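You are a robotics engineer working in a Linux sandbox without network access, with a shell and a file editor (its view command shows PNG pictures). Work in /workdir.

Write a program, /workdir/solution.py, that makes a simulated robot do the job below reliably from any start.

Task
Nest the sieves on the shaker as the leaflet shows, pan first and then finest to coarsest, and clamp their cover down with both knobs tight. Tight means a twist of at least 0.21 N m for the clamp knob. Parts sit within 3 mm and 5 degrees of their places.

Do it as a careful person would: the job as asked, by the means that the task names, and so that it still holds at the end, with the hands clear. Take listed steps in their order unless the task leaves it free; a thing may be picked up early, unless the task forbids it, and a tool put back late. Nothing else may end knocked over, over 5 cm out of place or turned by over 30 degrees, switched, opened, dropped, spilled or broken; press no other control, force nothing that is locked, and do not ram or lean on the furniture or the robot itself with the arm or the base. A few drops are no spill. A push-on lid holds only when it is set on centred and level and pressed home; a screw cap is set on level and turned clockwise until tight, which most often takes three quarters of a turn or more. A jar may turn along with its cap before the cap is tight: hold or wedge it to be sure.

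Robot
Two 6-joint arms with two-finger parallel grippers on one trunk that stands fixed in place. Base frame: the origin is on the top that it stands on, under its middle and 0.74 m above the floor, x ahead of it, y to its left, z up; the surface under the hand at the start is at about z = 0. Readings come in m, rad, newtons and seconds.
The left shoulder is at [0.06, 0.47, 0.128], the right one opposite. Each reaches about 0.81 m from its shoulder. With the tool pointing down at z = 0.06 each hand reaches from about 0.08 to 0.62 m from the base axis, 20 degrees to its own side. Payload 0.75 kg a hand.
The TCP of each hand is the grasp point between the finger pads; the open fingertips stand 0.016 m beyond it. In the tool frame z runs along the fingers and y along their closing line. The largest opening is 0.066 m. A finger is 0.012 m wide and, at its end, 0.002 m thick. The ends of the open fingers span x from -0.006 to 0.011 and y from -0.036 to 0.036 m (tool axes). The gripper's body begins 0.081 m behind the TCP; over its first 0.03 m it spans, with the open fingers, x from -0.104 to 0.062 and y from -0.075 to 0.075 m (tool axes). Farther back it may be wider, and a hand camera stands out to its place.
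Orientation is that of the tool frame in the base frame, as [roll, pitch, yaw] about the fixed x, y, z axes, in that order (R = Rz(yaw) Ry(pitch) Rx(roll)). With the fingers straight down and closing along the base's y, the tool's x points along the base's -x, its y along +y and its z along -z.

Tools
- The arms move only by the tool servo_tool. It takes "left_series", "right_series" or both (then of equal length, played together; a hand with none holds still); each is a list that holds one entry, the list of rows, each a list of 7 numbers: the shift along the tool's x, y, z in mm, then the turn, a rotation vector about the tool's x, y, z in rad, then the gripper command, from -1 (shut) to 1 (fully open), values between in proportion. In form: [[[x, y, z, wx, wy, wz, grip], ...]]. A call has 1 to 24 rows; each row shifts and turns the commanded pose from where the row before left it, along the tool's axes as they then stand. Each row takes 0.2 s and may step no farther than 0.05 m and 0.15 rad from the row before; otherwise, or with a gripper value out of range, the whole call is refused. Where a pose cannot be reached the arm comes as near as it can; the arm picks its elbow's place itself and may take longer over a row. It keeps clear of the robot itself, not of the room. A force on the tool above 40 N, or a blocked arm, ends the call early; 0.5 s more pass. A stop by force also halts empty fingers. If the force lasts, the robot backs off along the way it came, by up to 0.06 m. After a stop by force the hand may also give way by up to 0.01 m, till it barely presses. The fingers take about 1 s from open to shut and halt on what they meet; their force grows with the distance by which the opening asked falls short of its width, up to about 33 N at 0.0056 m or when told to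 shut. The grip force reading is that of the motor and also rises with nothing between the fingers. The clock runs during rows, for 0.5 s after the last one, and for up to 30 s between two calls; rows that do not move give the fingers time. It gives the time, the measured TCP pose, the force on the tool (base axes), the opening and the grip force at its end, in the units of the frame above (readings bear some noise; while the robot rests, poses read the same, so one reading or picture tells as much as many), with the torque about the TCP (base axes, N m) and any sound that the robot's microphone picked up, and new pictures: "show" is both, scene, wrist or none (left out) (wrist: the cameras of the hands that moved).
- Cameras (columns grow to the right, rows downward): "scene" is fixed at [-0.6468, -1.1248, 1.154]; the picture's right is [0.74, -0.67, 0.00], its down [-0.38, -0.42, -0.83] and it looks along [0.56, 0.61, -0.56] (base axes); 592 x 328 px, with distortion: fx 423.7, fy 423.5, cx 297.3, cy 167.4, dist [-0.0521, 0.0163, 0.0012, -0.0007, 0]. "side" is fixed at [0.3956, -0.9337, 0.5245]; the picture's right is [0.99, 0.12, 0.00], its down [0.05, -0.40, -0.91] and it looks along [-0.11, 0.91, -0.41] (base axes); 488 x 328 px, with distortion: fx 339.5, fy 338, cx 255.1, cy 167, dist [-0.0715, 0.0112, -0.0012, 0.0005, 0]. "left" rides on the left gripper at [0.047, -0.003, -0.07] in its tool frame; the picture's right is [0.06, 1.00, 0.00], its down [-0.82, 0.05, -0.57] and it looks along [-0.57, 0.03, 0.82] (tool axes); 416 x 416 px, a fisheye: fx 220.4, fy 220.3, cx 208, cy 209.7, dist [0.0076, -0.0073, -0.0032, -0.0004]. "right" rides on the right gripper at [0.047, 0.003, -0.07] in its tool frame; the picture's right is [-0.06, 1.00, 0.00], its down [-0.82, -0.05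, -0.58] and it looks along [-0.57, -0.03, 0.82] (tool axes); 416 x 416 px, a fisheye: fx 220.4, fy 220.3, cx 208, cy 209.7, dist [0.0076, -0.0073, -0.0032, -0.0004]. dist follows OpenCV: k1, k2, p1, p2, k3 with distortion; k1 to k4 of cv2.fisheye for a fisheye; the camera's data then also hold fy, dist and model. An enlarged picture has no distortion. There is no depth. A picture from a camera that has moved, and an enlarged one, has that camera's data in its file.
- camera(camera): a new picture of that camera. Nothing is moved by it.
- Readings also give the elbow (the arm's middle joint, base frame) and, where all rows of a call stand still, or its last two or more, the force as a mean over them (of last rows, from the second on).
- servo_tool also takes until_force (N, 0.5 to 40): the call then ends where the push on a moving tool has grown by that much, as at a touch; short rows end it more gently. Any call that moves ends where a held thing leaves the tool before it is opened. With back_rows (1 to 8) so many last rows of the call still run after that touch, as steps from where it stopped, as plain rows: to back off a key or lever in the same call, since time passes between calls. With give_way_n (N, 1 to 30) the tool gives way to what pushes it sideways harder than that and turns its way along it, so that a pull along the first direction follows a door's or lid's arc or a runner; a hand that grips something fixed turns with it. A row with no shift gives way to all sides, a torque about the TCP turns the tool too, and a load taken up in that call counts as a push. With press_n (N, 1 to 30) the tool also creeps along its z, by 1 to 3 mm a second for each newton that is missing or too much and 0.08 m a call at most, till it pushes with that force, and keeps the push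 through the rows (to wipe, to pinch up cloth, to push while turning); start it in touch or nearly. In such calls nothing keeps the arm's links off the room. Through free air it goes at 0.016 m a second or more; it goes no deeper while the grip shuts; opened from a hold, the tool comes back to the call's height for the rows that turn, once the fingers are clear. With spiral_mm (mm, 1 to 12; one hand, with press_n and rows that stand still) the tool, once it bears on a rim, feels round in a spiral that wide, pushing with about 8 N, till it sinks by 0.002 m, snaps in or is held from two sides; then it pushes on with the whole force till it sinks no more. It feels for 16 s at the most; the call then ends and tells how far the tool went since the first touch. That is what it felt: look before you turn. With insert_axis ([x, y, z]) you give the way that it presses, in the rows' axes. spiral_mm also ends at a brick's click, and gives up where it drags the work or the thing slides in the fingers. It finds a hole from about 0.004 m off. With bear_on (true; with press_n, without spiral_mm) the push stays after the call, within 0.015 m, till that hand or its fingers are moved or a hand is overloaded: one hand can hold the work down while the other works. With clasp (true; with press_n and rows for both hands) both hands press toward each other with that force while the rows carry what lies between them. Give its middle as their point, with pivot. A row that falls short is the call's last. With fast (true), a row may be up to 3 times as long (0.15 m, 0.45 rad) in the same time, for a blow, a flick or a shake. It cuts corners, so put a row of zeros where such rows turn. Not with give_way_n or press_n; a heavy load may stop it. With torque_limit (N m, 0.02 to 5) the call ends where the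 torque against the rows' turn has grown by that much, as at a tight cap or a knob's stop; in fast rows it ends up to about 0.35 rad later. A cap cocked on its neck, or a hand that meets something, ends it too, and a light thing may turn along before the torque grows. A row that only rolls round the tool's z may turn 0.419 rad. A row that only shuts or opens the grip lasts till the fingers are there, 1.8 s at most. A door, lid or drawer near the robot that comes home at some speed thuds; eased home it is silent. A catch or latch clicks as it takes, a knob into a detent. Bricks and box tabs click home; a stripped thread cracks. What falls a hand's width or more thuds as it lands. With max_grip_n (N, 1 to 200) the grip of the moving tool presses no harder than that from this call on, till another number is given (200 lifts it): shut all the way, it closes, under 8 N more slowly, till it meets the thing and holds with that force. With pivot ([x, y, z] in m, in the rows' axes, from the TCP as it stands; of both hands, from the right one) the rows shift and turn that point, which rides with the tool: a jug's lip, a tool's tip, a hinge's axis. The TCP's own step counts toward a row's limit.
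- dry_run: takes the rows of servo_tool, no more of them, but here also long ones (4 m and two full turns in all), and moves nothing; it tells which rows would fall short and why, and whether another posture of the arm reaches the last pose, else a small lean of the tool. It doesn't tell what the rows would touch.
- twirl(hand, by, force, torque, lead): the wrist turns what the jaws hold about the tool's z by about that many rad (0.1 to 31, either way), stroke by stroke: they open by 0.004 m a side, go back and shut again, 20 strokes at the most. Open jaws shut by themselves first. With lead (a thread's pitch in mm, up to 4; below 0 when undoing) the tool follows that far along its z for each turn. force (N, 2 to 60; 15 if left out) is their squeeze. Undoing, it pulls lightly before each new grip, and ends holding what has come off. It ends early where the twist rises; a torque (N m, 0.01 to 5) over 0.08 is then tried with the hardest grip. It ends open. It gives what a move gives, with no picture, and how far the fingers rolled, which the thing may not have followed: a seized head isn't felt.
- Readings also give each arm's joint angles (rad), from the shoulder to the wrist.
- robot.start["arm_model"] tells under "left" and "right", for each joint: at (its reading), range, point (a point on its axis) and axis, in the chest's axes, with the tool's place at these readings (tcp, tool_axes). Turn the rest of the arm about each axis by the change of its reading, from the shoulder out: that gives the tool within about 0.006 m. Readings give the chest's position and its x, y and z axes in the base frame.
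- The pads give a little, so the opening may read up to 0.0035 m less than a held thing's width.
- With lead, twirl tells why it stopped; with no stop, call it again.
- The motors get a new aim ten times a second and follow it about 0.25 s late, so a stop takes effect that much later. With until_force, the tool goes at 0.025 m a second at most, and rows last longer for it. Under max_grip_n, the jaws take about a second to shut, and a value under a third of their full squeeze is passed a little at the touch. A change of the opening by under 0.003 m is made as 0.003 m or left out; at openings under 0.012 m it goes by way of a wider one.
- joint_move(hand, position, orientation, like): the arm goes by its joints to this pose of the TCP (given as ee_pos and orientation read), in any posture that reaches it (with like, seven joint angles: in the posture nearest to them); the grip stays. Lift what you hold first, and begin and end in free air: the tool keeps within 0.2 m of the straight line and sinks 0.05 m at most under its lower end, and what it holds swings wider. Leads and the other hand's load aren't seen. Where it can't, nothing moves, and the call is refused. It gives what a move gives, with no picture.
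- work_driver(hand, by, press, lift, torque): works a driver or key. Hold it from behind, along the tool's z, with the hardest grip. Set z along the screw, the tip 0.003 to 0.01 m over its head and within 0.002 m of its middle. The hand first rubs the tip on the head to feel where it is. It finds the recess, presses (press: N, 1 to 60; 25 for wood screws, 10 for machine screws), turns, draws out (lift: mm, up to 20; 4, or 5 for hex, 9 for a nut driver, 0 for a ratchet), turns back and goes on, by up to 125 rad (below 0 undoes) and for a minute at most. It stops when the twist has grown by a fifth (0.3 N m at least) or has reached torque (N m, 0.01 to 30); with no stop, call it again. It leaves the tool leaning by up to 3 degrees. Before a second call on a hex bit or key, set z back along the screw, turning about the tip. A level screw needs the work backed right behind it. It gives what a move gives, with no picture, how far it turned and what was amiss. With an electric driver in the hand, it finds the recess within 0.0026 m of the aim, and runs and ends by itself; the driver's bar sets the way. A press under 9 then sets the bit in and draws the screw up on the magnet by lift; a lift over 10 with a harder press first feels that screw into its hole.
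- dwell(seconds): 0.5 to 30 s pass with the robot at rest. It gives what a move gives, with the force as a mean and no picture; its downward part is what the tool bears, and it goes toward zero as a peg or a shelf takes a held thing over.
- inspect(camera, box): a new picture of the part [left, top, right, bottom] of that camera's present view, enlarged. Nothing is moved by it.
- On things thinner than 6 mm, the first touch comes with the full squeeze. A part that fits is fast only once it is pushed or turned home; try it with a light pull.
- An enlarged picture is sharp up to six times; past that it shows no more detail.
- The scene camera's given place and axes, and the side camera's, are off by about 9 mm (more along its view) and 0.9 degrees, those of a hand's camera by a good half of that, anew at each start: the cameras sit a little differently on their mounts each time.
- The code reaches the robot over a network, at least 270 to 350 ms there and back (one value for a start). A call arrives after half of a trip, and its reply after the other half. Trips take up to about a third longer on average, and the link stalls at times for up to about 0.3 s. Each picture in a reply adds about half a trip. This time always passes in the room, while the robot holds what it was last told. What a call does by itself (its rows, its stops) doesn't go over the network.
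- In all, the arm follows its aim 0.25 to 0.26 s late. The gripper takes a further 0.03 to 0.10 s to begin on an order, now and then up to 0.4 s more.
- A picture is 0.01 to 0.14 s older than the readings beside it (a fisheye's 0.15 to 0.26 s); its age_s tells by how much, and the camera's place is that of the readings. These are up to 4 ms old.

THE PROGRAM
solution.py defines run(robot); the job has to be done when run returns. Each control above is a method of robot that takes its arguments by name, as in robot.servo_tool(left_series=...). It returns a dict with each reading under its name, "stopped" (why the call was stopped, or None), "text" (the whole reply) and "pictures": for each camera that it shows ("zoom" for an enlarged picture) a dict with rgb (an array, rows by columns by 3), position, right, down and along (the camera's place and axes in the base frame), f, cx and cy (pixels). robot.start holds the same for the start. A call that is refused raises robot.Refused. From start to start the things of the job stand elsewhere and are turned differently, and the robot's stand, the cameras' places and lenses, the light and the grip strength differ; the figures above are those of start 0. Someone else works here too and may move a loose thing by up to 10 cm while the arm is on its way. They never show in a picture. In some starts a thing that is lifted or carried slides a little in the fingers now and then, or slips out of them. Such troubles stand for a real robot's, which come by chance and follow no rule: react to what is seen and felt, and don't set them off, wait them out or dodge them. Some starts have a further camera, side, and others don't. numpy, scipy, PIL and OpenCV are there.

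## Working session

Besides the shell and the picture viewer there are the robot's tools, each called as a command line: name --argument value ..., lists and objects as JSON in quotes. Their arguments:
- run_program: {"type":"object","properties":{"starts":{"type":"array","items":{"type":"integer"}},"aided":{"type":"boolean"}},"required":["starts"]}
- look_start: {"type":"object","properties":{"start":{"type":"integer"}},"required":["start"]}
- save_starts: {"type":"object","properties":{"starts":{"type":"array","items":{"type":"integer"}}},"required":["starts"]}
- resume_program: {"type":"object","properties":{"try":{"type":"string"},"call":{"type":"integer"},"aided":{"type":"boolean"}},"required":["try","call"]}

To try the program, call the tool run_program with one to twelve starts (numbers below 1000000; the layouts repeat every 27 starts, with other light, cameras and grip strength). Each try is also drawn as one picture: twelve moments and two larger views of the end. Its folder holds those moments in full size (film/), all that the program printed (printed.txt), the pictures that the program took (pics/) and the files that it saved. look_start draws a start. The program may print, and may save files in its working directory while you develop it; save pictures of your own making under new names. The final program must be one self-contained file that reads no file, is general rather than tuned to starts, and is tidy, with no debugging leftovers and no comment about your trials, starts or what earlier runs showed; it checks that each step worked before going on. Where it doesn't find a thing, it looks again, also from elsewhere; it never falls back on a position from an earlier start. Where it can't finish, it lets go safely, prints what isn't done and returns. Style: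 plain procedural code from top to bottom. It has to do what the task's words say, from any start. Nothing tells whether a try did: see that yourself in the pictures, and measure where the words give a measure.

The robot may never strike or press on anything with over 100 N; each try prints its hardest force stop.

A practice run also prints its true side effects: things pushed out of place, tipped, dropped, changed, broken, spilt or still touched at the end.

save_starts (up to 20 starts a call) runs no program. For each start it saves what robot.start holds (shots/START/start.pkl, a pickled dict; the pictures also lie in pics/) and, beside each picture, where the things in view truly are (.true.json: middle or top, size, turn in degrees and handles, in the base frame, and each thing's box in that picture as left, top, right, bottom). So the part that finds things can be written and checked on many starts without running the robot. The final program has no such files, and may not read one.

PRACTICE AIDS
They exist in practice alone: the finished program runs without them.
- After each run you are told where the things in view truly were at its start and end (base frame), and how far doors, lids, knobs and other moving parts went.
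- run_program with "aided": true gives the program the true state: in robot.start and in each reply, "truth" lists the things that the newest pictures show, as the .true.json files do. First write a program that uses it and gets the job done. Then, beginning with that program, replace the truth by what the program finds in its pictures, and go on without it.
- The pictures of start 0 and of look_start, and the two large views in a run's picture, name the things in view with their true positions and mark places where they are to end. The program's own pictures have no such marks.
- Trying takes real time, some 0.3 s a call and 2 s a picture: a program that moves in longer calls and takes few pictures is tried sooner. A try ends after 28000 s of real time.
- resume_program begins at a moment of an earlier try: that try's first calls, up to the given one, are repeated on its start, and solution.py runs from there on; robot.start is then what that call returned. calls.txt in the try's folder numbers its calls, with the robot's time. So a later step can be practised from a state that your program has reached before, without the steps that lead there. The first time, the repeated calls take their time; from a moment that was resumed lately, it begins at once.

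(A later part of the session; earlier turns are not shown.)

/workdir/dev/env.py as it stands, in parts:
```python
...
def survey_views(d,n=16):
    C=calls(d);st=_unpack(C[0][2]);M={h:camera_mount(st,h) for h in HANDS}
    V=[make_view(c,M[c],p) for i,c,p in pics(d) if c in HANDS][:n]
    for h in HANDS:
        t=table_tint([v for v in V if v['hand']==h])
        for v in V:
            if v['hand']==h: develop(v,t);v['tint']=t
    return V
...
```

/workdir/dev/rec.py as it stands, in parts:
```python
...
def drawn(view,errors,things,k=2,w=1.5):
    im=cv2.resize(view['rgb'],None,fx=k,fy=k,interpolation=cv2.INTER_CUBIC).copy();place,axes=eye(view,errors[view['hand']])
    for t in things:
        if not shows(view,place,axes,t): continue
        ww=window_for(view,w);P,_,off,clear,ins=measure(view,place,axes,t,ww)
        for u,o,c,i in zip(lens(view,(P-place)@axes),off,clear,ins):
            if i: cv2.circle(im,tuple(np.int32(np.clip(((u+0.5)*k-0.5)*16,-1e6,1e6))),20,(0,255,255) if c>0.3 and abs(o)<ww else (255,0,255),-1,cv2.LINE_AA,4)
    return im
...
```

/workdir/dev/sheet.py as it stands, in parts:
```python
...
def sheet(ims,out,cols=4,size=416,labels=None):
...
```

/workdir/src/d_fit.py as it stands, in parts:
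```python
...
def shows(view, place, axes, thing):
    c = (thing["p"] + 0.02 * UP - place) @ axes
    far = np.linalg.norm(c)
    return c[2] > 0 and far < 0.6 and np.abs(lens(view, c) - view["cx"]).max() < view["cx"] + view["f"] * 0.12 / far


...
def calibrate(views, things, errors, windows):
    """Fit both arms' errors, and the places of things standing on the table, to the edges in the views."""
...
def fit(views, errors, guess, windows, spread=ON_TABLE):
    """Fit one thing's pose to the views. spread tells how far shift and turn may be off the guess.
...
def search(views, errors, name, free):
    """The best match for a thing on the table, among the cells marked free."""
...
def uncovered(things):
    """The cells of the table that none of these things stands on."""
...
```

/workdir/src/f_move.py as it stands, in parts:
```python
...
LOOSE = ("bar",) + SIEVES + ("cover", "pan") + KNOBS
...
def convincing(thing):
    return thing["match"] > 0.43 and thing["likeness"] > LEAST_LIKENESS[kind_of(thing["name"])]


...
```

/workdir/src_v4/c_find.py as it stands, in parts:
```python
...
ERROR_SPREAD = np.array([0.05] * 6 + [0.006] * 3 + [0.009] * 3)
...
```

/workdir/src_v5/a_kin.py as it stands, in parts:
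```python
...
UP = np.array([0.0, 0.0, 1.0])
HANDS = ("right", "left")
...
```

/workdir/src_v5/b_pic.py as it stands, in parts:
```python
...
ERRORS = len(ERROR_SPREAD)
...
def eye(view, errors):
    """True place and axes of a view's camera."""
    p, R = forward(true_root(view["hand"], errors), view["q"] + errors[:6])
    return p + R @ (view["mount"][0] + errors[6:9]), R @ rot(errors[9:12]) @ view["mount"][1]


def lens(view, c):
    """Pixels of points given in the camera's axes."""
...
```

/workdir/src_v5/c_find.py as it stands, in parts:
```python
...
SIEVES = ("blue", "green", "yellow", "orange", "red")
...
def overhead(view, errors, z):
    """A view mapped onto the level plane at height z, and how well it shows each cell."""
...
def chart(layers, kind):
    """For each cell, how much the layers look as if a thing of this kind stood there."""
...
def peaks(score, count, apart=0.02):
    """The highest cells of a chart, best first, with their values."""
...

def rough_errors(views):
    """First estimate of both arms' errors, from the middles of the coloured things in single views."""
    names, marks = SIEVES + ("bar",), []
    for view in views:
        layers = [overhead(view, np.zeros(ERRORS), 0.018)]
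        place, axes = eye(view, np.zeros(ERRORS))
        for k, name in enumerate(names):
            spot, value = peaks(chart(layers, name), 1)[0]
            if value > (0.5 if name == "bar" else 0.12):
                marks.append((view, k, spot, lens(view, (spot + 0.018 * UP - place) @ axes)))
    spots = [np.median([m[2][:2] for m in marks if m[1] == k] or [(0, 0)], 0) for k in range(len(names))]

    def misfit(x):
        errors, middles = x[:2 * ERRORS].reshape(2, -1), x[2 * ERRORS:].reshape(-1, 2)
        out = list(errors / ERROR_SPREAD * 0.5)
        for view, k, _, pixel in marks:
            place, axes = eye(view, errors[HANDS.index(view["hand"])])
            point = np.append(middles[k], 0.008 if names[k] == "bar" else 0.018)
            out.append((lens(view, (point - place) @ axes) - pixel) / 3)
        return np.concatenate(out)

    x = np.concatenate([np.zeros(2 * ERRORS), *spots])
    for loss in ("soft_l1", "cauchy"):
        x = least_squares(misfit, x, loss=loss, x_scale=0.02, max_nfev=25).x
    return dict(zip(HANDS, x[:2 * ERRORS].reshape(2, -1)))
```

run_program --starts '[29,30,31,35,36,40,42,44,45,46,47,48]'

```text
start 29: the program ran to its end; ended at 1533 s after 759 calls; force stops 0; side effects: none; picture: runs/038_start29/film.png
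truly, at the start (base frame, m): catch pan middle [0.424, -0.344, 0.015], turned 169.0 degrees; nesting sieve middle [0.215, 0.396, 0.015], turned -128.0 degrees; nesting sieve middle [0.243, -0.128, 0.015], turned -161.0 degrees; nesting sieve middle [0.422, 0.236, 0.015], turned 123.0 degrees; nesting sieve middle [0.133, -0.297, 0.015], turned 86.0 degrees; nesting sieve middle [0.162, 0.179, 0.015], turned 43.0 degrees; nest cover middle [0.412, 0.459, 0.015], turned -115.0 degrees; clamp bar middle [0.587, -0.004, 0.006], turned -101.0 degrees; clamp knob middle [0.166, -0.007, 0.011], turned -115.0 degrees; clamp knob middle [0.556, -0.169, 0.011], turned -59.0 degrees; leaflet middle [0.654, 0.342, 0.133], turned -84.0 degrees
truly, at the end (base frame, m): catch pan middle [0.434, 0.04, 0.082], turned -133.0 degrees; nesting sieve middle [0.434, 0.04, 0.104], turned 122.0 degrees; nesting sieve middle [0.434, 0.039, 0.126], turned 131.0 degrees; nesting sieve middle [0.434, 0.039, 0.148], turned 163.0 degrees; nesting sieve middle [0.434, 0.039, 0.17], turned 93.0 degrees; nesting sieve middle [0.434, 0.039, 0.191], turned 121.0 degrees; nest cover middle [0.435, 0.04, 0.216], turned -86.0 degrees; clamp bar middle [0.434, 0.041, 0.216], turned -90.0 degrees; clamp knob middle [0.435, 0.12, 0.232], turned -37.0 degrees; clamp knob middle [0.435, -0.04, 0.233], turned -8.0 degrees; leaflet middle [0.654, 0.342, 0.133], turned -84.0 degrees
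The nest is clamped and both knobs are tight.

start 30: the program ran to its end; ended at 705 s after 400 calls; force stops 0; side effects: none; picture: runs/038_start30/film.png
truly, at the start (base frame, m): catch pan middle [0.516, -0.152, 0.015], turned 122.0 degrees; nesting sieve middle [0.233, 0.548, 0.015], turned 47.0 degrees; nesting sieve middle [0.271, -0.132, 0.015], turned 60.0 degrees; nesting sieve middle [0.378, 0.278, 0.015], turned 23.0 degrees; nesting sieve middle [0.3, -0.393, 0.015], turned -6.0 degrees; nesting sieve middle [0.203, 0.226, 0.015], turned -89.0 degrees; nest cover middle [0.426, 0.416, 0.015], turned 93.0 degrees; clamp bar middle [0.184, 0.082, 0.006], turned 144.0 degrees; clamp knob middle [0.406, -0.163, 0.011], turned -38.0 degrees; clamp knob middle [0.137, -0.149, 0.011], turned -132.0 degrees; leaflet middle [0.653, 0.447, 0.133], turned -92.0 degrees
truly, at the end (base frame, m): catch pan middle [0.516, -0.152, 0.015], turned 122.0 degrees; nesting sieve middle [0.233, 0.548, 0.015], turned 47.0 degrees; nesting sieve middle [0.271, -0.132, 0.015], turned 60.0 degrees; nesting sieve middle [0.378, 0.278, 0.015], turned 23.0 degrees; nesting sieve middle [0.3, -0.393, 0.015], turned -6.0 degrees; nesting sieve middle [0.203, 0.226, 0.015], turned -89.0 degrees; nest cover middle [0.426, 0.416, 0.015], turned 93.0 degrees; clamp bar middle [0.184, 0.082, 0.006], turned 144.0 degrees; clamp knob middle [0.406, -0.163, 0.011], turned -38.0 degrees; clamp knob middle [0.137, -0.149, 0.011], turned -132.0 degrees; leaflet middle [0.653, 0.447, 0.133], turned -92.0 degrees
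Not done: find the parts, get the clamp within reach, nest the pan, nest the blue, nest the green, nest the yellow, nest the orange, nest the red, nest the cover, lay the bar, put on knob 1, put on knob 2, run down knob 1, run down knob 2, tighten knob 2, tighten knob 1, try knob 2 again (the shaker was not found).

start 31: the program ran to its end; ended at 1517 s after 777 calls; force stops 0; side effects: none; picture: runs/038_start31/film.png
truly, at the start (base frame, m): catch pan middle [0.502, -0.262, 0.015], turned 149.0 degrees; nesting sieve middle [0.233, 0.471, 0.015], turned 97.0 degrees; nesting sieve middle [0.338, -0.14, 0.015], turned 102.0 degrees; nesting sieve middle [0.437, 0.379, 0.015], turned -117.0 degrees; nesting sieve middle [0.329, -0.318, 0.015], turned -120.0 degrees; nesting sieve middle [0.246, 0.297, 0.015], turned -84.0 degrees; nest cover middle [0.397, 0.554, 0.015], turned -120.0 degrees; clamp bar middle [0.225, 0.131, 0.006], turned -22.0 degrees; clamp knob middle [0.493, -0.147, 0.011], turned 24.0 degrees; clamp knob middle [0.582, 0.049, 0.011], turned -33.0 degrees; leaflet middle [0.669, 0.359, 0.133], turned -92.0 degrees
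truly, at the end (base frame, m): catch pan middle [0.435, 0.09, 0.082], turned 121.0 degrees; nesting sieve middle [0.435, 0.09, 0.104], turned -33.0 degrees; nesting sieve middle [0.435, 0.091, 0.126], turned 173.0 degrees; nesting sieve middle [0.435, 0.09, 0.148], turned -179.0 degrees; nesting sieve middle [0.435, 0.09, 0.169], turned -14.0 degrees; nesting sieve middle [0.436, 0.091, 0.191], turned -173.0 degrees; nest cover middle [0.436, 0.091, 0.216], turned 175.0 degrees; clamp bar middle [0.434, 0.09, 0.216], turned 90.0 degrees; clamp knob middle [0.435, 0.01, 0.233], turned 72.0 degrees; clamp knob middle [0.435, 0.17, 0.232], turned 50.0 degrees; leaflet middle [0.669, 0.359, 0.133], turned -92.0 degrees
The nest is clamped and both knobs are tight.

start 35: the program ran to its end; ended at 1659 s after 781 calls; force stops 0; side effects: none; picture: runs/038_start35/film.png
truly, at the start (base frame, m): catch pan middle [0.517, -0.326, 0.015], turned 31.0 degrees; nesting sieve middle [0.24, 0.449, 0.015], turned -68.0 degrees; nesting sieve middle [0.224, -0.162, 0.015], turned 86.0 degrees; nesting sieve middle [0.382, 0.23, 0.015], turned -75.0 degrees; nesting sieve middle [0.246, -0.356, 0.015], turned -173.0 degrees; nesting sieve middle [0.206, 0.195, 0.015], turned 94.0 degrees; nest cover middle [0.461, 0.423, 0.015], turned 122.0 degrees; clamp bar middle [0.169, 0.002, 0.006], turned -49.0 degrees; clamp knob middle [0.317, 0.082, 0.011], turned 68.0 degrees; clamp knob middle [0.651, -0.089, 0.011], turned 30.0 degrees; leaflet middle [0.668, 0.367, 0.133], turned -93.0 degrees
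truly, at the end (base frame, m): catch pan middle [0.435, -0.01, 0.082], turned 91.0 degrees; nesting sieve middle [0.435, -0.011, 0.104], turned -176.0 degrees; nesting sieve middle [0.435, -0.011, 0.126], turned -12.0 degrees; nesting sieve middle [0.435, -0.011, 0.148], turned -114.0 degrees; nesting sieve middle [0.434, -0.011, 0.17], turned -63.0 degrees; nesting sieve middle [0.434, -0.011, 0.191], turned -178.0 degrees; nest cover middle [0.433, -0.01, 0.216], turned 70.0 degrees; clamp bar middle [0.434, -0.009, 0.216], turned -90.0 degrees; clamp knob middle [0.435, 0.07, 0.232], turned 75.0 degrees; clamp knob middle [0.435, -0.09, 0.233], turned 31.0 degrees; leaflet middle [0.668, 0.367, 0.133], turned -93.0 degrees
The nest is clamped and both knobs are tight.

start 36: the program ran to its end; ended at 1395 s after 691 calls; force stops 0; side effects: none; picture: runs/038_start36/film.png
truly, at the start (base frame, m): catch pan middle [0.582, -0.299, 0.015], turned 162.0 degrees; nesting sieve middle [0.233, 0.464, 0.015], turned 145.0 degrees; nesting sieve middle [0.282, -0.218, 0.015], turned 16.0 degrees; nesting sieve middle [0.406, 0.288, 0.015], turned 72.0 degrees; nesting sieve middle [0.297, -0.394, 0.015], turned 177.0 degrees; nesting sieve middle [0.239, 0.29, 0.015], turned 168.0 degrees; nest cover middle [0.474, 0.468, 0.015], turned 98.0 degrees; clamp bar middle [0.164, -0.009, 0.006], turned -108.0 degrees; clamp knob middle [0.302, 0.044, 0.011], turned -4.0 degrees; clamp knob middle [0.326, -0.061, 0.011], turned 27.0 degrees; leaflet middle [0.656, 0.373, 0.133], turned -88.0 degrees
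truly, at the end (base frame, m): catch pan middle [0.435, 0.09, 0.082], turned -140.0 degrees; nesting sieve middle [0.436, 0.09, 0.104], turned 22.0 degrees; nesting sieve middle [0.435, 0.09, 0.126], turned -84.0 degrees; nesting sieve middle [0.435, 0.09, 0.148], turned 102.0 degrees; nesting sieve middle [0.435, 0.09, 0.17], turned -99.0 degrees; nesting sieve middle [0.435, 0.09, 0.191], turned 79.0 degrees; nest cover middle [0.435, 0.09, 0.216], turned 50.0 degrees; clamp bar middle [0.434, 0.091, 0.216], turned -90.0 degrees; clamp knob middle [0.435, 0.17, 0.232], turned 48.0 degrees; clamp knob middle [0.435, 0.01, 0.233], turned -6.0 degrees; leaflet middle [0.656, 0.373, 0.133], turned -88.0 degrees
The nest is clamped and both knobs are tight.

start 40: the program ran to its end; ended at 1528 s after 701 calls; force stops 0; side effects: none; picture: runs/038_start40/film.png
truly, at the start (base frame, m): catch pan middle [0.455, -0.241, 0.015], turned 34.0 degrees; nesting sieve middle [0.205, 0.359, 0.015], turned -69.0 degrees; nesting sieve middle [0.002, -0.158, 0.015], turned -97.0 degrees; nesting sieve middle [0.291, 0.151, 0.015], turned 3.0 degrees; nesting sieve middle [0.334, -0.431, 0.015], turned 41.0 degrees; nesting sieve middle [0.07, 0.176, 0.015], turned -81.0 degrees; nest cover middle [0.372, 0.349, 0.015], turned 143.0 degrees; clamp bar middle [0.214, -0.262, 0.006], turned -95.0 degrees; clamp knob middle [0.078, 0.083, 0.011], turned -167.0 degrees; clamp knob middle [0.453, 0.033, 0.011], turned -88.0 degrees; leaflet middle [0.561, 0.339, 0.133], turned -89.0 degrees
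truly, at the end (base frame, m): catch pan middle [0.335, -0.06, 0.082], turned 58.0 degrees; nesting sieve middle [0.335, -0.061, 0.104], turned 114.0 degrees; nesting sieve middle [0.334, -0.061, 0.126], turned -104.0 degrees; nesting sieve middle [0.334, -0.06, 0.147], turned 12.0 degrees; nesting sieve middle [0.334, -0.06, 0.169], turned 96.0 degrees; nesting sieve middle [0.335, -0.061, 0.191], turned 9.0 degrees; nest cover middle [0.335, -0.062, 0.216], turned 141.0 degrees; clamp bar middle [0.334, -0.06, 0.216], turned 90.0 degrees; clamp knob middle [0.335, 0.02, 0.232], turned -69.0 degrees; clamp knob middle [0.335, -0.14, 0.233], turned -36.0 degrees; leaflet middle [0.561, 0.339, 0.133], turned -89.0 degrees
The nest is clamped and both knobs are tight.

start 42: the program ran to its end; ended at 1313 s after 617 calls; force stops 0; side effects: none; picture: runs/038_start42/film.png
truly, at the start (base frame, m): catch pan middle [0.461, -0.278, 0.015], turned -118.0 degrees; nesting sieve middle [0.153, 0.309, 0.015], turned 12.0 degrees; nesting sieve middle [0.122, 0.023, 0.015], turned 80.0 degrees; nesting sieve middle [0.407, 0.211, 0.015], turned -175.0 degrees; nesting sieve middle [0.161, -0.305, 0.015], turned 108.0 degrees; nesting sieve middle [0.149, 0.178, 0.015], turned -4.0 degrees; nest cover middle [0.375, 0.388, 0.015], turned -145.0 degrees; clamp bar middle [0.248, 0.042, 0.006], turned -95.0 degrees; clamp knob middle [0.326, -0.175, 0.011], turned -76.0 degrees; clamp knob middle [0.418, -0.165, 0.011], turned -60.0 degrees; leaflet middle [0.615, 0.312, 0.133], turned -92.0 degrees
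truly, at the end (base frame, m): catch pan middle [0.385, -0.011, 0.082], turned -18.0 degrees; nesting sieve middle [0.385, -0.011, 0.104], turned -142.0 degrees; nesting sieve middle [0.385, -0.011, 0.126], turned -149.0 degrees; nesting sieve middle [0.384, -0.011, 0.148], turned -170.0 degrees; nesting sieve middle [0.384, -0.011, 0.17], turned -77.0 degrees; nesting sieve middle [0.384, -0.011, 0.192], turned 72.0 degrees; nest cover middle [0.385, -0.01, 0.216], turned 144.0 degrees; clamp bar middle [0.384, -0.009, 0.216], turned -90.0 degrees; clamp knob middle [0.385, -0.09, 0.233], turned -96.0 degrees; clamp knob middle [0.385, 0.07, 0.233], turned 50.0 degrees; leaflet middle [0.615, 0.312, 0.133], turned -92.0 degrees
The nest is clamped and both knobs are tight.

start 44: the program ran to its end; ended at 1411 s after 664 calls; force stops 0; side effects: none; picture: runs/038_start44/film.png
truly, at the start (base frame, m): catch pan middle [0.617, -0.175, 0.015], turned 174.0 degrees; nesting sieve middle [0.262, 0.542, 0.015], turned 88.0 degrees; nesting sieve middle [0.317, -0.114, 0.015], turned -46.0 degrees; nesting sieve middle [0.429, 0.286, 0.015], turned -77.0 degrees; nesting sieve middle [0.104, -0.21, 0.015], turned -64.0 degrees; nesting sieve middle [0.162, 0.329, 0.015], turned 141.0 degrees; nest cover middle [0.433, 0.462, 0.015], turned -99.0 degrees; clamp bar middle [0.265, 0.081, 0.006], turned 122.0 degrees; clamp knob middle [0.436, -0.062, 0.011], turned 100.0 degrees; clamp knob middle [0.591, -0.012, 0.011], turned 54.0 degrees
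truly, at the end (base frame, m): catch pan middle [0.435, 0.09, 0.082], turned -146.0 degrees; nesting sieve middle [0.435, 0.09, 0.104], turned -114.0 degrees; nesting sieve middle [0.435, 0.089, 0.126], turned 35.0 degrees; nesting sieve middle [0.435, 0.09, 0.148], turned -38.0 degrees; nesting sieve middle [0.435, 0.09, 0.17], turned 179.0 degrees; nesting sieve middle [0.435, 0.09, 0.192], turned -49.0 degrees; nest cover middle [0.435, 0.089, 0.216], turned -149.0 degrees; clamp bar middle [0.434, 0.091, 0.216], turned 90.0 degrees; clamp knob middle [0.435, 0.01, 0.233], turned 78.0 degrees; clamp knob middle [0.435, 0.17, 0.233], turned -32.0 degrees; leaflet middle [0.624, 0.47, 0.133], turned -91.0 degrees
The nest is clamped and both knobs are tight.

start 45: the program ran to its end; ended at 1503 s after 743 calls; force stops 1, the hardest at 40 N; side effects: none; picture: runs/038_start45/film.png
truly, at the start (base frame, m): catch pan middle [0.536, -0.294, 0.015], turned 101.0 degrees; nesting sieve middle [0.307, 0.388, 0.015], turned -108.0 degrees; nesting sieve middle [0.267, -0.189, 0.015], turned -163.0 degrees; nesting sieve middle [0.423, 0.232, 0.015], turned -91.0 degrees; nesting sieve middle [0.127, -0.287, 0.015], turned 93.0 degrees; nesting sieve middle [0.166, 0.212, 0.015], turned -145.0 degrees; nest cover middle [0.501, 0.407, 0.015], turned 4.0 degrees; clamp bar middle [0.253, 0.023, 0.006], turned -90.0 degrees; clamp knob middle [0.592, -0.1, 0.011], turned 147.0 degrees; clamp knob middle [0.394, -0.375, 0.011], turned -94.0 degrees
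truly, at the end (base frame, m): catch pan middle [0.436, 0.039, 0.082], turned 156.0 degrees; nesting sieve middle [0.436, 0.039, 0.104], turned -173.0 degrees; nesting sieve middle [0.435, 0.04, 0.126], turned 120.0 degrees; nesting sieve middle [0.435, 0.04, 0.148], turned -62.0 degrees; nesting sieve middle [0.434, 0.04, 0.169], turned -44.0 degrees; nesting sieve middle [0.435, 0.04, 0.191], turned -63.0 degrees; nest cover middle [0.435, 0.041, 0.216], turned -45.0 degrees; clamp bar middle [0.434, 0.039, 0.216], turned -90.0 degrees; clamp knob middle [0.435, 0.12, 0.232], turned -72.0 degrees; clamp knob middle [0.435, -0.04, 0.233], turned -95.0 degrees; leaflet middle [0.674, 0.421, 0.133], turned -91.0 degrees
The nest is clamped and both knobs are tight.

start 46: the program ran to its end; ended at 1396 s after 675 calls; force stops 0; side effects: none; picture: runs/038_start46/film.png
truly, at the start (base frame, m): catch pan middle [0.504, -0.268, 0.015], turned -87.0 degrees; nesting sieve middle [0.28, 0.473, 0.015], turned 24.0 degrees; nesting sieve middle [0.278, -0.132, 0.015], turned -29.0 degrees; nesting sieve middle [0.49, 0.226, 0.015], turned -86.0 degrees; nesting sieve middle [0.431, -0.405, 0.015], turned -91.0 degrees; nesting sieve middle [0.23, 0.317, 0.015], turned 165.0 degrees; nest cover middle [0.443, 0.404, 0.015], turned -80.0 degrees; clamp bar middle [0.198, 0.066, 0.006], turned 73.0 degrees; clamp knob middle [0.292, -0.01, 0.011], turned -91.0 degrees; clamp knob middle [0.297, 0.05, 0.011], turned -57.0 degrees; leaflet middle [0.669, 0.42, 0.133], turned -90.0 degrees
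truly, at the end (base frame, m): catch pan middle [0.434, 0.04, 0.082], turned -40.0 degrees; nesting sieve middle [0.435, 0.04, 0.104], turned -142.0 degrees; nesting sieve middle [0.436, 0.04, 0.125], turned 61.0 degrees; nesting sieve middle [0.435, 0.04, 0.147], turned -34.0 degrees; nesting sieve middle [0.435, 0.04, 0.169], turned -22.0 degrees; nesting sieve middle [0.435, 0.039, 0.191], turned 55.0 degrees; nest cover middle [0.434, 0.04, 0.216], turned -141.0 degrees; clamp bar middle [0.434, 0.04, 0.216], turned 90.0 degrees; clamp knob middle [0.435, -0.04, 0.233], turned -98.0 degrees; clamp knob middle [0.435, 0.12, 0.232], turned -17.0 degrees; leaflet middle [0.669, 0.42, 0.133], turned -90.0 degrees
The nest is clamped and both knobs are tight.

start 47: the program ran to its end; ended at 1510 s after 728 calls; force stops 0; side effects: none; picture: runs/038_start47/film.png
truly, at the start (base frame, m): catch pan middle [0.484, -0.259, 0.015], turned -61.0 degrees; nesting sieve middle [0.243, 0.407, 0.015], turned 132.0 degrees; nesting sieve middle [0.152, -0.15, 0.015], turned -143.0 degrees; nesting sieve middle [0.442, 0.261, 0.015], turned 96.0 degrees; nesting sieve middle [0.222, -0.322, 0.015], turned -97.0 degrees; nesting sieve middle [0.299, 0.247, 0.015], turned 42.0 degrees; nest cover middle [0.442, 0.392, 0.015], turned 93.0 degrees; clamp bar middle [0.237, 0.04, 0.006], turned 75.0 degrees; clamp knob middle [0.431, -0.135, 0.011], turned -13.0 degrees; clamp knob middle [0.34, -0.219, 0.011], turned -112.0 degrees; leaflet middle [0.621, 0.439, 0.133], turned -93.0 degrees
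truly, at the end (base frame, m): catch pan middle [0.435, 0.04, 0.082], turned -9.0 degrees; nesting sieve middle [0.434, 0.039, 0.104], turned 46.0 degrees; nesting sieve middle [0.434, 0.039, 0.126], turned 103.0 degrees; nesting sieve middle [0.435, 0.04, 0.147], turned 166.0 degrees; nesting sieve middle [0.435, 0.04, 0.169], turned 10.0 degrees; nesting sieve middle [0.435, 0.04, 0.191], turned 71.0 degrees; nest cover middle [0.435, 0.04, 0.216], turned 43.0 degrees; clamp bar middle [0.434, 0.04, 0.216], turned 90.0 degrees; clamp knob middle [0.435, 0.12, 0.232], turned 105.0 degrees; clamp knob middle [0.435, -0.04, 0.233], turned -68.0 degrees; leaflet middle [0.621, 0.439, 0.133], turned -93.0 degrees
The nest is clamped and both knobs are tight.

start 48: the program ran to its end; ended at 1474 s after 712 calls; force stops 0; side effects: none; picture: runs/038_start48/film.png
truly, at the start (base frame, m): catch pan middle [0.575, -0.341, 0.015], turned -150.0 degrees; nesting sieve middle [0.293, 0.443, 0.015], turned 3.0 degrees; nesting sieve middle [0.469, -0.185, 0.015], turned -63.0 degrees; nesting sieve middle [0.468, 0.228, 0.015], turned -3.0 degrees; nesting sieve middle [0.298, -0.225, 0.015], turned 20.0 degrees; nesting sieve middle [0.247, 0.259, 0.015], turned 60.0 degrees; nest cover middle [0.443, 0.402, 0.015], turned -149.0 degrees; clamp bar middle [0.159, 0.025, 0.006], turned -128.0 degrees; clamp knob middle [0.28, 0.094, 0.011], turned 158.0 degrees; clamp knob middle [0.319, -0.121, 0.011], turned -178.0 degrees; leaflet middle [0.665, 0.409, 0.133], turned -91.0 degrees
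truly, at the end (base frame, m): catch pan middle [0.435, 0.039, 0.082], turned -91.0 degrees; nesting sieve middle [0.435, 0.04, 0.104], turned -162.0 degrees; nesting sieve middle [0.436, 0.039, 0.126], turned -4.0 degrees; nesting sieve middle [0.436, 0.039, 0.148], turned 37.0 degrees; nesting sieve middle [0.436, 0.039, 0.17], turned -58.0 degrees; nesting sieve middle [0.436, 0.039, 0.191], turned -59.0 degrees; nest cover middle [0.436, 0.039, 0.216], turned 154.0 degrees; clamp bar middle [0.434, 0.04, 0.216], turned -90.0 degrees; clamp knob middle [0.435, 0.12, 0.232], turned 166.0 degrees; clamp knob middle [0.435, -0.04, 0.233], turned 143.0 degrees; leaflet middle [0.665, 0.409, 0.133], turned -91.0 degrees
The nest is clamped and both knobs are tight.
```

```bash
cd /workdir; cat runs/038_start30/log.txt | head -30; ls runs/038_start30 | head -30; cat > dev/t68.py <<'E'
exec(open('/workdir/dev/env.py').read())
V=survey_views(sys.argv[1])
sheet([v['rgb'] for v in V],4,'/workdir/v/a.png') if 0 else None
im=np.vstack([np.hstack([v['rgb'] for v in V[i:i+4]]) for i in range(0,16,4)])
cv2.imwrite('/workdir/v/a.png',im[...,::-1])
E
cd dev; python t68.py ../runs/038_start30
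```

```text
TROUBLE the shaker was not found call 50
TROUBLE the shaker was not found call 100
TROUBLE the shaker was not found call 150
TROUBLE the shaker was not found call 200
TROUBLE the shaker was not found call 250
TROUBLE the shaker was not found call 300
TROUBLE the shaker was not found call 350
TROUBLE the shaker was not found call 400
calls.pkl
calls.txt
film
film.png
log.txt
pics
printed.txt
solution.py
```

View /workdir/v/a.png

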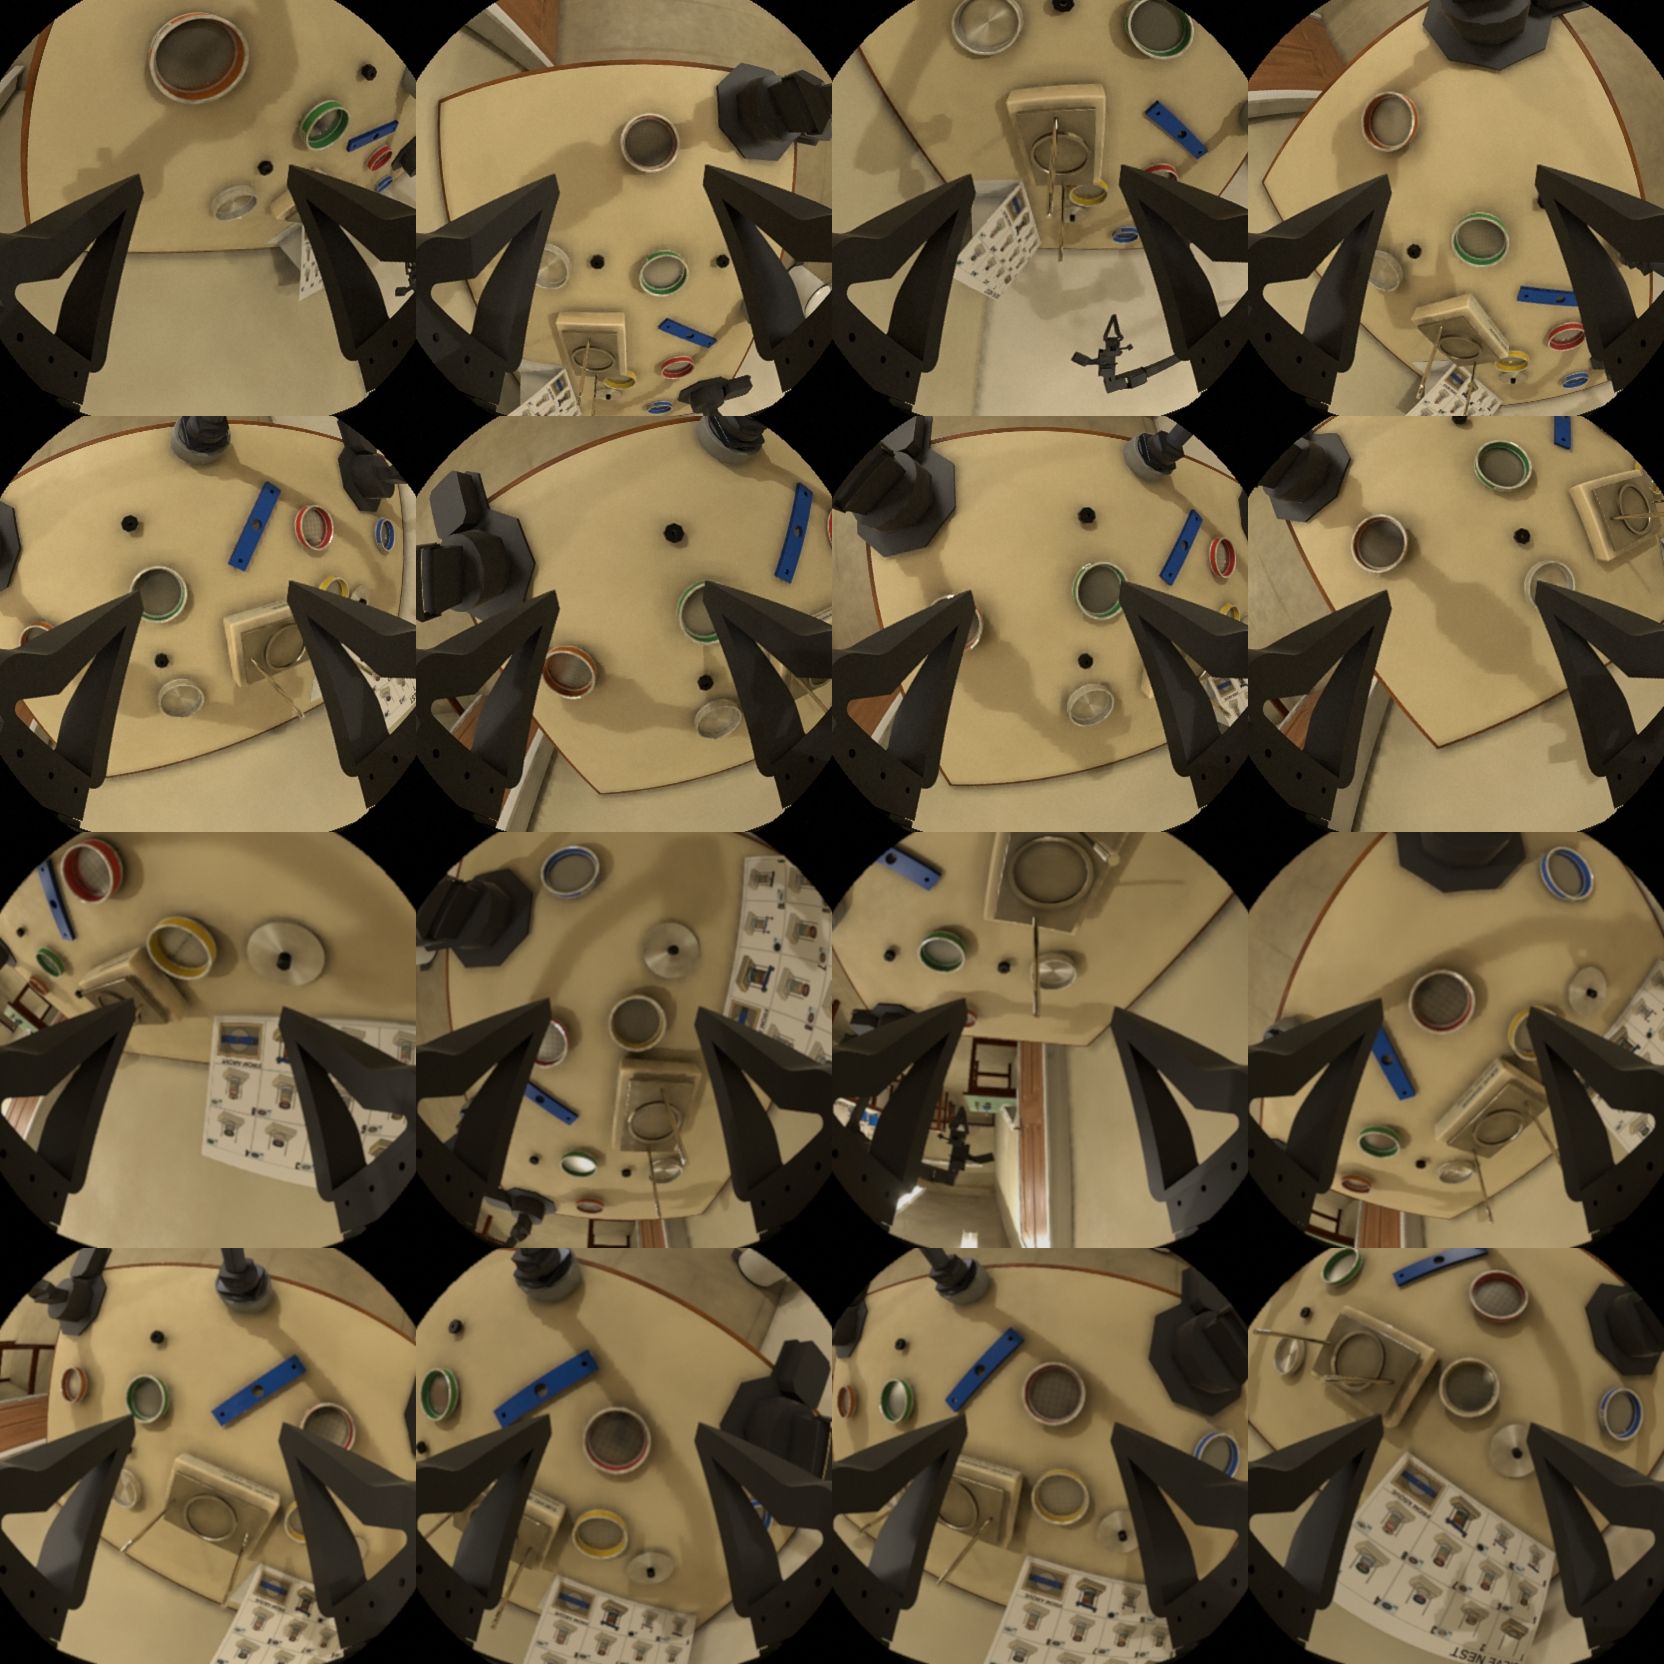

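```bash
cd /workdir/dev; cat > t69.py <<'E'
exec(open('/workdir/dev/env.py').read())
for d in sys.argv[1:]:
    views=survey_views(d);errors=rough_errors(views);things={}
    for names, windows in ((LOOSE[:6], [4, 3, 2, 1.5]), (("shaker",) + LOOSE[6:], [2, 1.5, 1.2, 1])):
        for name in names:
            things[name] = search(views, errors, name, uncovered(things.values()))
        calibrate(views, list(things.values()), errors, windows)
    print(d[8:],' '.join('%s %.2f/%.2f'%(n[:3],t['likeness'],t['match']) for n,t in things.items()),things['shaker']['p'][:2],'refit %.2f'%fit(views,errors,things['shaker'],[1.2])['match'],flush=True)
E
export OMP_NUM_THREADS=1; python t69.py ../runs/038_start{30,29,31,35,36,40} & python t69.py ../runs/038_start{42,44,45,46,47,48}; wait
```

```text
038_start42 bar 0.69/0.67 blu 0.20/0.53 gre 0.41/0.68 yel 0.43/0.74 ora 0.19/0.71 red 0.36/0.66 sha 0.58/0.65 cov 0.40/0.71 pan 0.71/0.69 kno 0.75/0.81 kno 0.74/0.77 [ 0.3839 -0.008 ] refit 0.66
038_start30 bar 0.56/0.46 blu 0.31/0.49 gre 0.30/0.34 yel 0.26/0.59 ora 0.10/0.10 red 0.14/0.59 sha 0.37/0.47 cov 0.51/0.68 pan 0.39/0.34 kno 0.45/0.42 kno 0.44/0.26 [0.4489 0.0993] refit 0.48
038_start44 bar 0.83/0.59 blu 0.37/0.58 gre 0.35/0.57 yel 0.28/0.74 ora 0.36/0.57 red 0.26/0.78 sha 0.64/0.63 cov 0.60/0.77 pan 0.67/0.67 kno 0.86/0.75 kno 0.80/0.68 [0.4314 0.091 ] refit 0.66
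038_start29 bar 0.79/0.60 blu 0.28/0.60 gre 0.39/0.65 yel 0.41/0.75 ora 0.24/0.74 red 0.32/0.68 sha 0.62/0.65 cov 0.60/0.79 pan 0.80/0.77 kno 0.89/0.89 kno 0.86/0.84 [0.4281 0.0373] refit 0.68
038_start45 bar 0.78/0.67 blu 0.32/0.60 gre 0.33/0.76 yel 0.37/0.67 ora 0.28/0.83 red 0.36/0.78 sha 0.62/0.69 cov 0.48/0.77 pan 0.69/0.78 kno 0.87/0.87 kno 0.93/0.84 [0.4384 0.0399] refit 0.71
038_start31 bar 0.85/0.60 blu 0.27/0.57 gre 0.42/0.64 yel 0.34/0.65 ora 0.24/0.62 red 0.26/0.67 sha 0.62/0.67 cov 0.67/0.87 pan 0.65/0.72 kno 0.91/0.85 kno 0.87/0.79 [0.4329 0.0935] refit 0.69
038_start46 bar 0.74/0.72 blu 0.26/0.62 gre 0.45/0.68 yel 0.37/0.66 ora 0.36/0.68 red 0.29/0.75 sha 0.63/0.68 cov 0.46/0.73 pan 0.68/0.78 kno 0.93/0.89 kno 0.95/0.88 [0.4362 0.0446] refit 0.70
038_start35 bar 0.78/0.70 blu 0.24/0.59 gre 0.41/0.71 yel 0.40/0.65 ora 0.29/0.57 red 0.38/0.67 sha 0.61/0.70 cov 0.48/0.72 pan 0.71/0.80 kno 0.95/0.88 kno 0.92/0.82 [ 0.4362 -0.0147] refit 0.71
038_start47 bar 0.76/0.65 blu 0.24/0.52 gre 0.35/0.63 yel 0.42/0.73 ora 0.23/0.52 red 0.29/0.73 sha 0.61/0.64 cov 0.51/0.75 pan 0.69/0.71 kno 0.87/0.79 kno 0.80/0.82 [0.4363 0.0395] refit 0.67
038_start36 bar 0.72/0.64 blu 0.29/0.59 gre 0.33/0.65 yel 0.36/0.61 ora 0.24/0.64 red 0.29/0.61 sha 0.64/0.69 cov 0.60/0.78 pan 0.67/0.73 kno 0.95/0.87 kno 0.96/0.86 [0.4388 0.0885] refit 0.70
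038_start48 bar 0.75/0.61 blu 0.22/0.53 gre 0.40/0.64 yel 0.41/0.65 ora 0.24/0.73 red 0.26/0.65 sha 0.61/0.65 cov 0.44/0.69 pan 0.68/0.69 kno 0.90/0.84 kno 0.94/0.81 [0.4325 0.0419] refit 0.67
038_start40 bar 0.69/0.73 blu 0.22/0.47 gre 0.37/0.74 yel 0.42/0.59 ora 0.30/0.53 red 0.39/0.72 sha 0.63/0.66 cov 0.42/0.66 pan 0.73/0.78 kno 0.93/0.82 kno 0.91/0.76 [ 0.333  -0.0611] refit 0.68
```

```bash
cd /workdir/dev; cat > t70.py <<'E'
exec(open('/workdir/dev/env.py').read())
d=sys.argv[1]
T=dict(blue=(0.233,0.548),green=(0.271,-0.132),yellow=(0.378,0.278),orange=(0.3,-0.393),red=(0.203,0.226),bar=(0.184,0.082))
views=survey_views(d)
for i,view in enumerate(views):
    layers = [overhead(view, np.zeros(ERRORS), 0.018)];o=[]
    for name in SIEVES+('bar',):
        spot, value = peaks(chart(layers, name), 1)[0]
        if value > (0.5 if name == "bar" else 0.12): o.append('%s %.2f %s'%(name,value,((spot[:2]-T[name])*1e3).round()))
    print(i,view['hand'],o)
errors=rough_errors(views);print(errors);things={}
for names, windows in ((LOOSE[:6], [4, 3, 2, 1.5]), (("shaker",) + LOOSE[6:], [2, 1.5, 1.2, 1])):
    for name in names:
        things[name] = search(views, errors, name, uncovered(things.values()))
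        print(name,things[name]['p'],things[name]['match'])
    calibrate(views, list(things.values()), errors, windows);print(errors)
ims=[drawn(v,errors,list(things.values()),1) for v in views[:8]]
cv2.imwrite('/workdir/v/a.png',np.vstack([np.hstack(ims[:4]),np.hstack(ims[4:])])[...,::-1])
E
python t70.py ../runs/038_start30
```

```text
0 right ['green 0.49 [ 5. 24.]', 'orange 0.16 [ 6. 12.]']
1 right ['green 0.27 [-19.  15.]', 'orange 0.18 [ 213. -177.]', 'bar 0.65 [-22.  20.]']
2 right ['yellow 0.29 [-18.  37.]', 'bar 0.74 [-10.   8.]']
3 right ['green 0.31 [-22.  12.]', 'orange 0.22 [  54. -186.]', 'red 0.43 [-23.  35.]']
4 right ['yellow 0.12 [-12.  37.]', 'red 0.44 [-14.  29.]', 'bar 0.72 [-13.  14.]']
5 right ['orange 0.31 [-9. 21.]', 'bar 0.69 [-16.  20.]']
6 right ['green 0.13 [-7. 21.]', 'orange 0.14 [ 189. -183.]', 'red 0.41 [-11.  59.]', 'bar 0.69 [-13.  29.]']
7 right ['blue 0.13 [  10. -452.]', 'green 0.20 [-4. 18.]']
8 left ['green 0.18 [-67.  90.]', 'yellow 0.39 [-24.   7.]', 'red 0.32 [-20.  38.]']
9 left ['blue 0.14 [ 1. 34.]', 'green 0.28 [-58.  45.]']
10 left ['blue 0.14 [ -17. -470.]', 'green 0.17 [-1. 63.]']
11 left ['blue 0.47 [40. 19.]', 'green 0.32 [-46.  30.]', 'orange 0.14 [-69.  66.]']
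12 left ['green 0.22 [-7. 18.]', 'orange 0.34 [-42.  30.]', 'bar 0.69 [17. 20.]']
13 left ['green 0.41 [-37.   9.]', 'yellow 0.40 [ 18. -17.]', 'bar 0.70 [-10.  14.]']
14 left ['blue 0.21 [31. 13.]', 'green 0.41 [-46.  18.]', 'yellow 0.14 [  6. -11.]', 'bar 0.70 [-16.  26.]']
15 left ['blue 0.24 [28. 31.]', 'green 0.33 [-46.  42.]', 'red 0.17 [-2. 38.]']
{'right': array([-0.0361,  0.0301,  0.1812,  0.0456, -0.1825, -0.1289, -0.0394, -0.1446,  0.0002, -0.2528,  0.0481,  0.0002, -0.    ,  0.0005,  0.0003,  0.0011, -0.    ]), 'left': array([ 0.0442, -0.0176,  0.0023, -0.0339, -0.0389, -0.1123,  0.0022, -0.0016,  0.0016,  0.0004, -0.0003, -0.0015,  0.    , -0.0005,  0.0002, -0.0006, -0.0003])}
bar [ 0.2022  0.0793 -0.    ] 0.4575591334232027
blue [ 0.2339  0.5508 -0.    ] 0.48779222881397843
green [ 0.2983 -0.1346  0.    ] 0.3413500296232632
yellow [0.3927 0.2841 0.    ] 0.5864097079068052
orange [ 0.3842 -0.5132  0.    ] 0.09948035843736427
red [ 0.2165  0.2263 -0.    ] 0.5875313888864393
{'right': array([-0.0402,  0.0535,  0.1571,  0.0637, -0.1756, -0.1139, -0.0343, -0.117 , -0.0136, -0.1849,  0.0491,  0.0087,  0.    , -0.0027, -0.0066,  0.0187,  0.0126]), 'left': array([ 0.0361, -0.0048,  0.0073, -0.0341, -0.0443, -0.107 , -0.0004,  0.0008, -0.0008,  0.0039,  0.0024, -0.0035,  0.    ,  0.0026,  0.0002, -0.0027, -0.0002])}
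shaker [ 0.4513  0.0991 -0.    ] 0.472507492774955
cover [ 0.4343  0.4258 -0.    ] 0.6842302381547956
pan [ 0.5989  0.3126 -0.    ] 0.3429080880790806
knob 1 [ 0.159  -0.1494 -0.    ] 0.41989862050679894
knob 2 [ 0.4284 -0.1571  0.    ] 0.24776575871659162
{'right': array([-0.0427,  0.0575,  0.1508,  0.0703, -0.174 , -0.1008, -0.0305, -0.1035, -0.0127, -0.1565,  0.0414,  0.0077,  0.    , -0.0022, -0.0044,  0.0137,  0.016 ]), 'left': array([ 0.0346, -0.0021,  0.0044, -0.0339, -0.0407, -0.1075, -0.0005,  0.0011, -0.0008,  0.005 ,  0.0016, -0.0036,  0.    ,  0.0021, -0.0012, -0.001 , -0.0012])}
```

```bash
cd /workdir; cp -r src src_v6; python - <<'E'
p='src/c_find.py';s=open(p).read()
i=s.index('def rough_errors')
s=s[:i]+'''def sightings(views, layers, name):
    """Where single views show the middle of a coloured thing, as far as they agree: the place, and each view's pixel."""
    found = [(view, *peaks(chart([layer], name), 1)[0]) for view, layer in zip(views, layers)]
    found = [entry for entry in found if entry[2] > (0.5 if name == "bar" else 0.12)]
    support = [sum(value ** 2 for _, b, value in found if np.linalg.norm(a - b) < 0.07) for _, a, _ in found]
    middle, pixels = found[np.argmax(support)][1] if found else np.zeros(3), []
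    for view, spot, _ in found:
        place, axes = eye(view, np.zeros(ERRORS))
        if np.linalg.norm(spot - middle) < 0.12:
            pixels.append((view, lens(view, (spot + 0.018 * UP - place) @ axes)))
    return middle[:2], pixels


def rough_errors(views):
    """First estimate of both arms' errors, from the middles of the coloured things in single views."""
    names, layers = SIEVES + ("bar",), [overhead(view, np.zeros(ERRORS), 0.018) for view in views]
    spots, marks = zip(*[sightings(views, layers, name) for name in names])

    def misfit(x, softening):
        errors, middles = x[:2 * ERRORS].reshape(2, -1), x[2 * ERRORS:].reshape(-1, 2)
        out = list(errors / ERROR_SPREAD * 0.5)
        for name, middle, pixels in zip(names, middles, marks):
            for view, pixel in pixels:
                place, axes = eye(view, errors[HANDS.index(view["hand"])])
                off = (lens(view, (np.append(middle, 0.008 if name == "bar" else 0.018) - place) @ axes) - pixel) / 3
                out.append(off / (1 + off @ off) ** softening)
        return np.concatenate(out)

    x = np.concatenate([np.zeros(2 * ERRORS), *spots])
    for softening in (0.25, 0.4):
        x = least_squares(misfit, x, x_scale=0.02, max_nfev=25, args=(softening,)).x
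    return dict(zip(HANDS, x[:2 * ERRORS].reshape(2, -1)))


'''
open(p,'w').write(s)
E
cd dev; cat > t69.py <<'E'
exec(open('/workdir/dev/env.py').read())
if os.environ.get('OLD'): exec(open('/workdir/src_v6/c_find.py').read())
for d in sys.argv[1:]:
    try: views=survey_views(d,int(os.environ.get('SKIP',0))+16)[-16:]
    except Exception as e: print(d,e);continue
    if len(views)<16: continue
    errors=rough_errors(views);rough=dict(errors);things={}
    for names, windows in ((LOOSE[:6], [4, 3, 2, 1.5]), (("shaker",) + LOOSE[6:], [2, 1.5, 1.2, 1])):
        for name in names:
            things[name] = search(views, errors, name, uncovered(things.values()))
        calibrate(views, list(things.values()), errors, windows)
    px=[]
    for v in views:
        a,b=eye(v,rough[v['hand']]),eye(v,errors[v['hand']])
        for t in things.values():
            if shows(v,*b,t): px.append(np.linalg.norm(lens(v,(t['p']-a[0])@a[1])-lens(v,(t['p']-b[0])@b[1])))
    print(d[8:],'px %.1f %.1f'%(np.median(px),np.percentile(px,95)),'prior %.1f'%max(np.abs(errors[h]/ERROR_SPREAD).max() for h in HANDS),'min match %.2f'%min(t['match'] for t in things.values()),'sha %.2f/%.2f'%(things['shaker']['likeness'],things['shaker']['match']),[n for n,t in things.items() if not convincing(t)],flush=True)
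E
export OMP_NUM_THREADS=1; ls -d ../runs/03[0-8]* | tr '\n' ' '; time (python t69.py ../runs/038_start{30,29,31,35,36,40} & python t69.py ../runs/038_start{42,44,45,46,47,48}; wait)
```

```text
../runs/030_start24 ../runs/031_start12 ../runs/031_start13 ../runs/031_start15 ../runs/031_start17 ../runs/031_start2 ../runs/031_start24 ../runs/031_start26 ../runs/031_start4 ../runs/032_start2 ../runs/033_start2 ../runs/034_start2 ../runs/035_start2 ../runs/036_start27 ../runs/036_start28 ../runs/036_start32 ../runs/036_start33 ../runs/036_start34 ../runs/036_start37 ../runs/036_start38 ../runs/036_start39 ../runs/036_start41 ../runs/036_start43 ../runs/036_start51 ../runs/036_start52 ../runs/037_start39 ../runs/038_start29 ../runs/038_start30 ../runs/038_start31 ../runs/038_start35 ../runs/038_start36 ../runs/038_start40 ../runs/038_start42 ../runs/038_start44 ../runs/038_start45 ../runs/038_start46 ../runs/038_start47 ../runs/038_start48 038_start30 px 0.9 1.6 prior 2.1 min match 0.50 sha 0.62/0.62 []
038_start42 px 1.0 2.0 prior 1.4 min match 0.53 sha 0.58/0.65 []
038_start29 px 0.9 1.8 prior 1.2 min match 0.58 sha 0.62/0.65 []
038_start44 px 1.3 2.7 prior 1.3 min match 0.57 sha 0.64/0.63 []
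038_start31 px 2.0 3.0 prior 2.2 min match 0.57 sha 0.62/0.67 []
038_start45 px 1.0 2.1 prior 1.8 min match 0.60 sha 0.62/0.69 []
038_start35 px 1.2 2.2 prior 0.8 min match 0.56 sha 0.61/0.69 []
038_start46 px 1.2 2.0 prior 0.9 min match 0.62 sha 0.63/0.68 []
038_start36 px 2.0 3.3 prior 1.5 min match 0.60 sha 0.64/0.68 []
038_start47 px 1.2 2.4 prior 1.3 min match 0.51 sha 0.61/0.64 []
038_start40 px 1.0 2.1 prior 2.0 min match 0.47 sha 0.63/0.66 []
038_start48 px 1.1 2.2 prior 1.8 min match 0.49 sha 0.61/0.64 []
real	2m12.762s
user	4m17.343s
sys	0m0.729s
```

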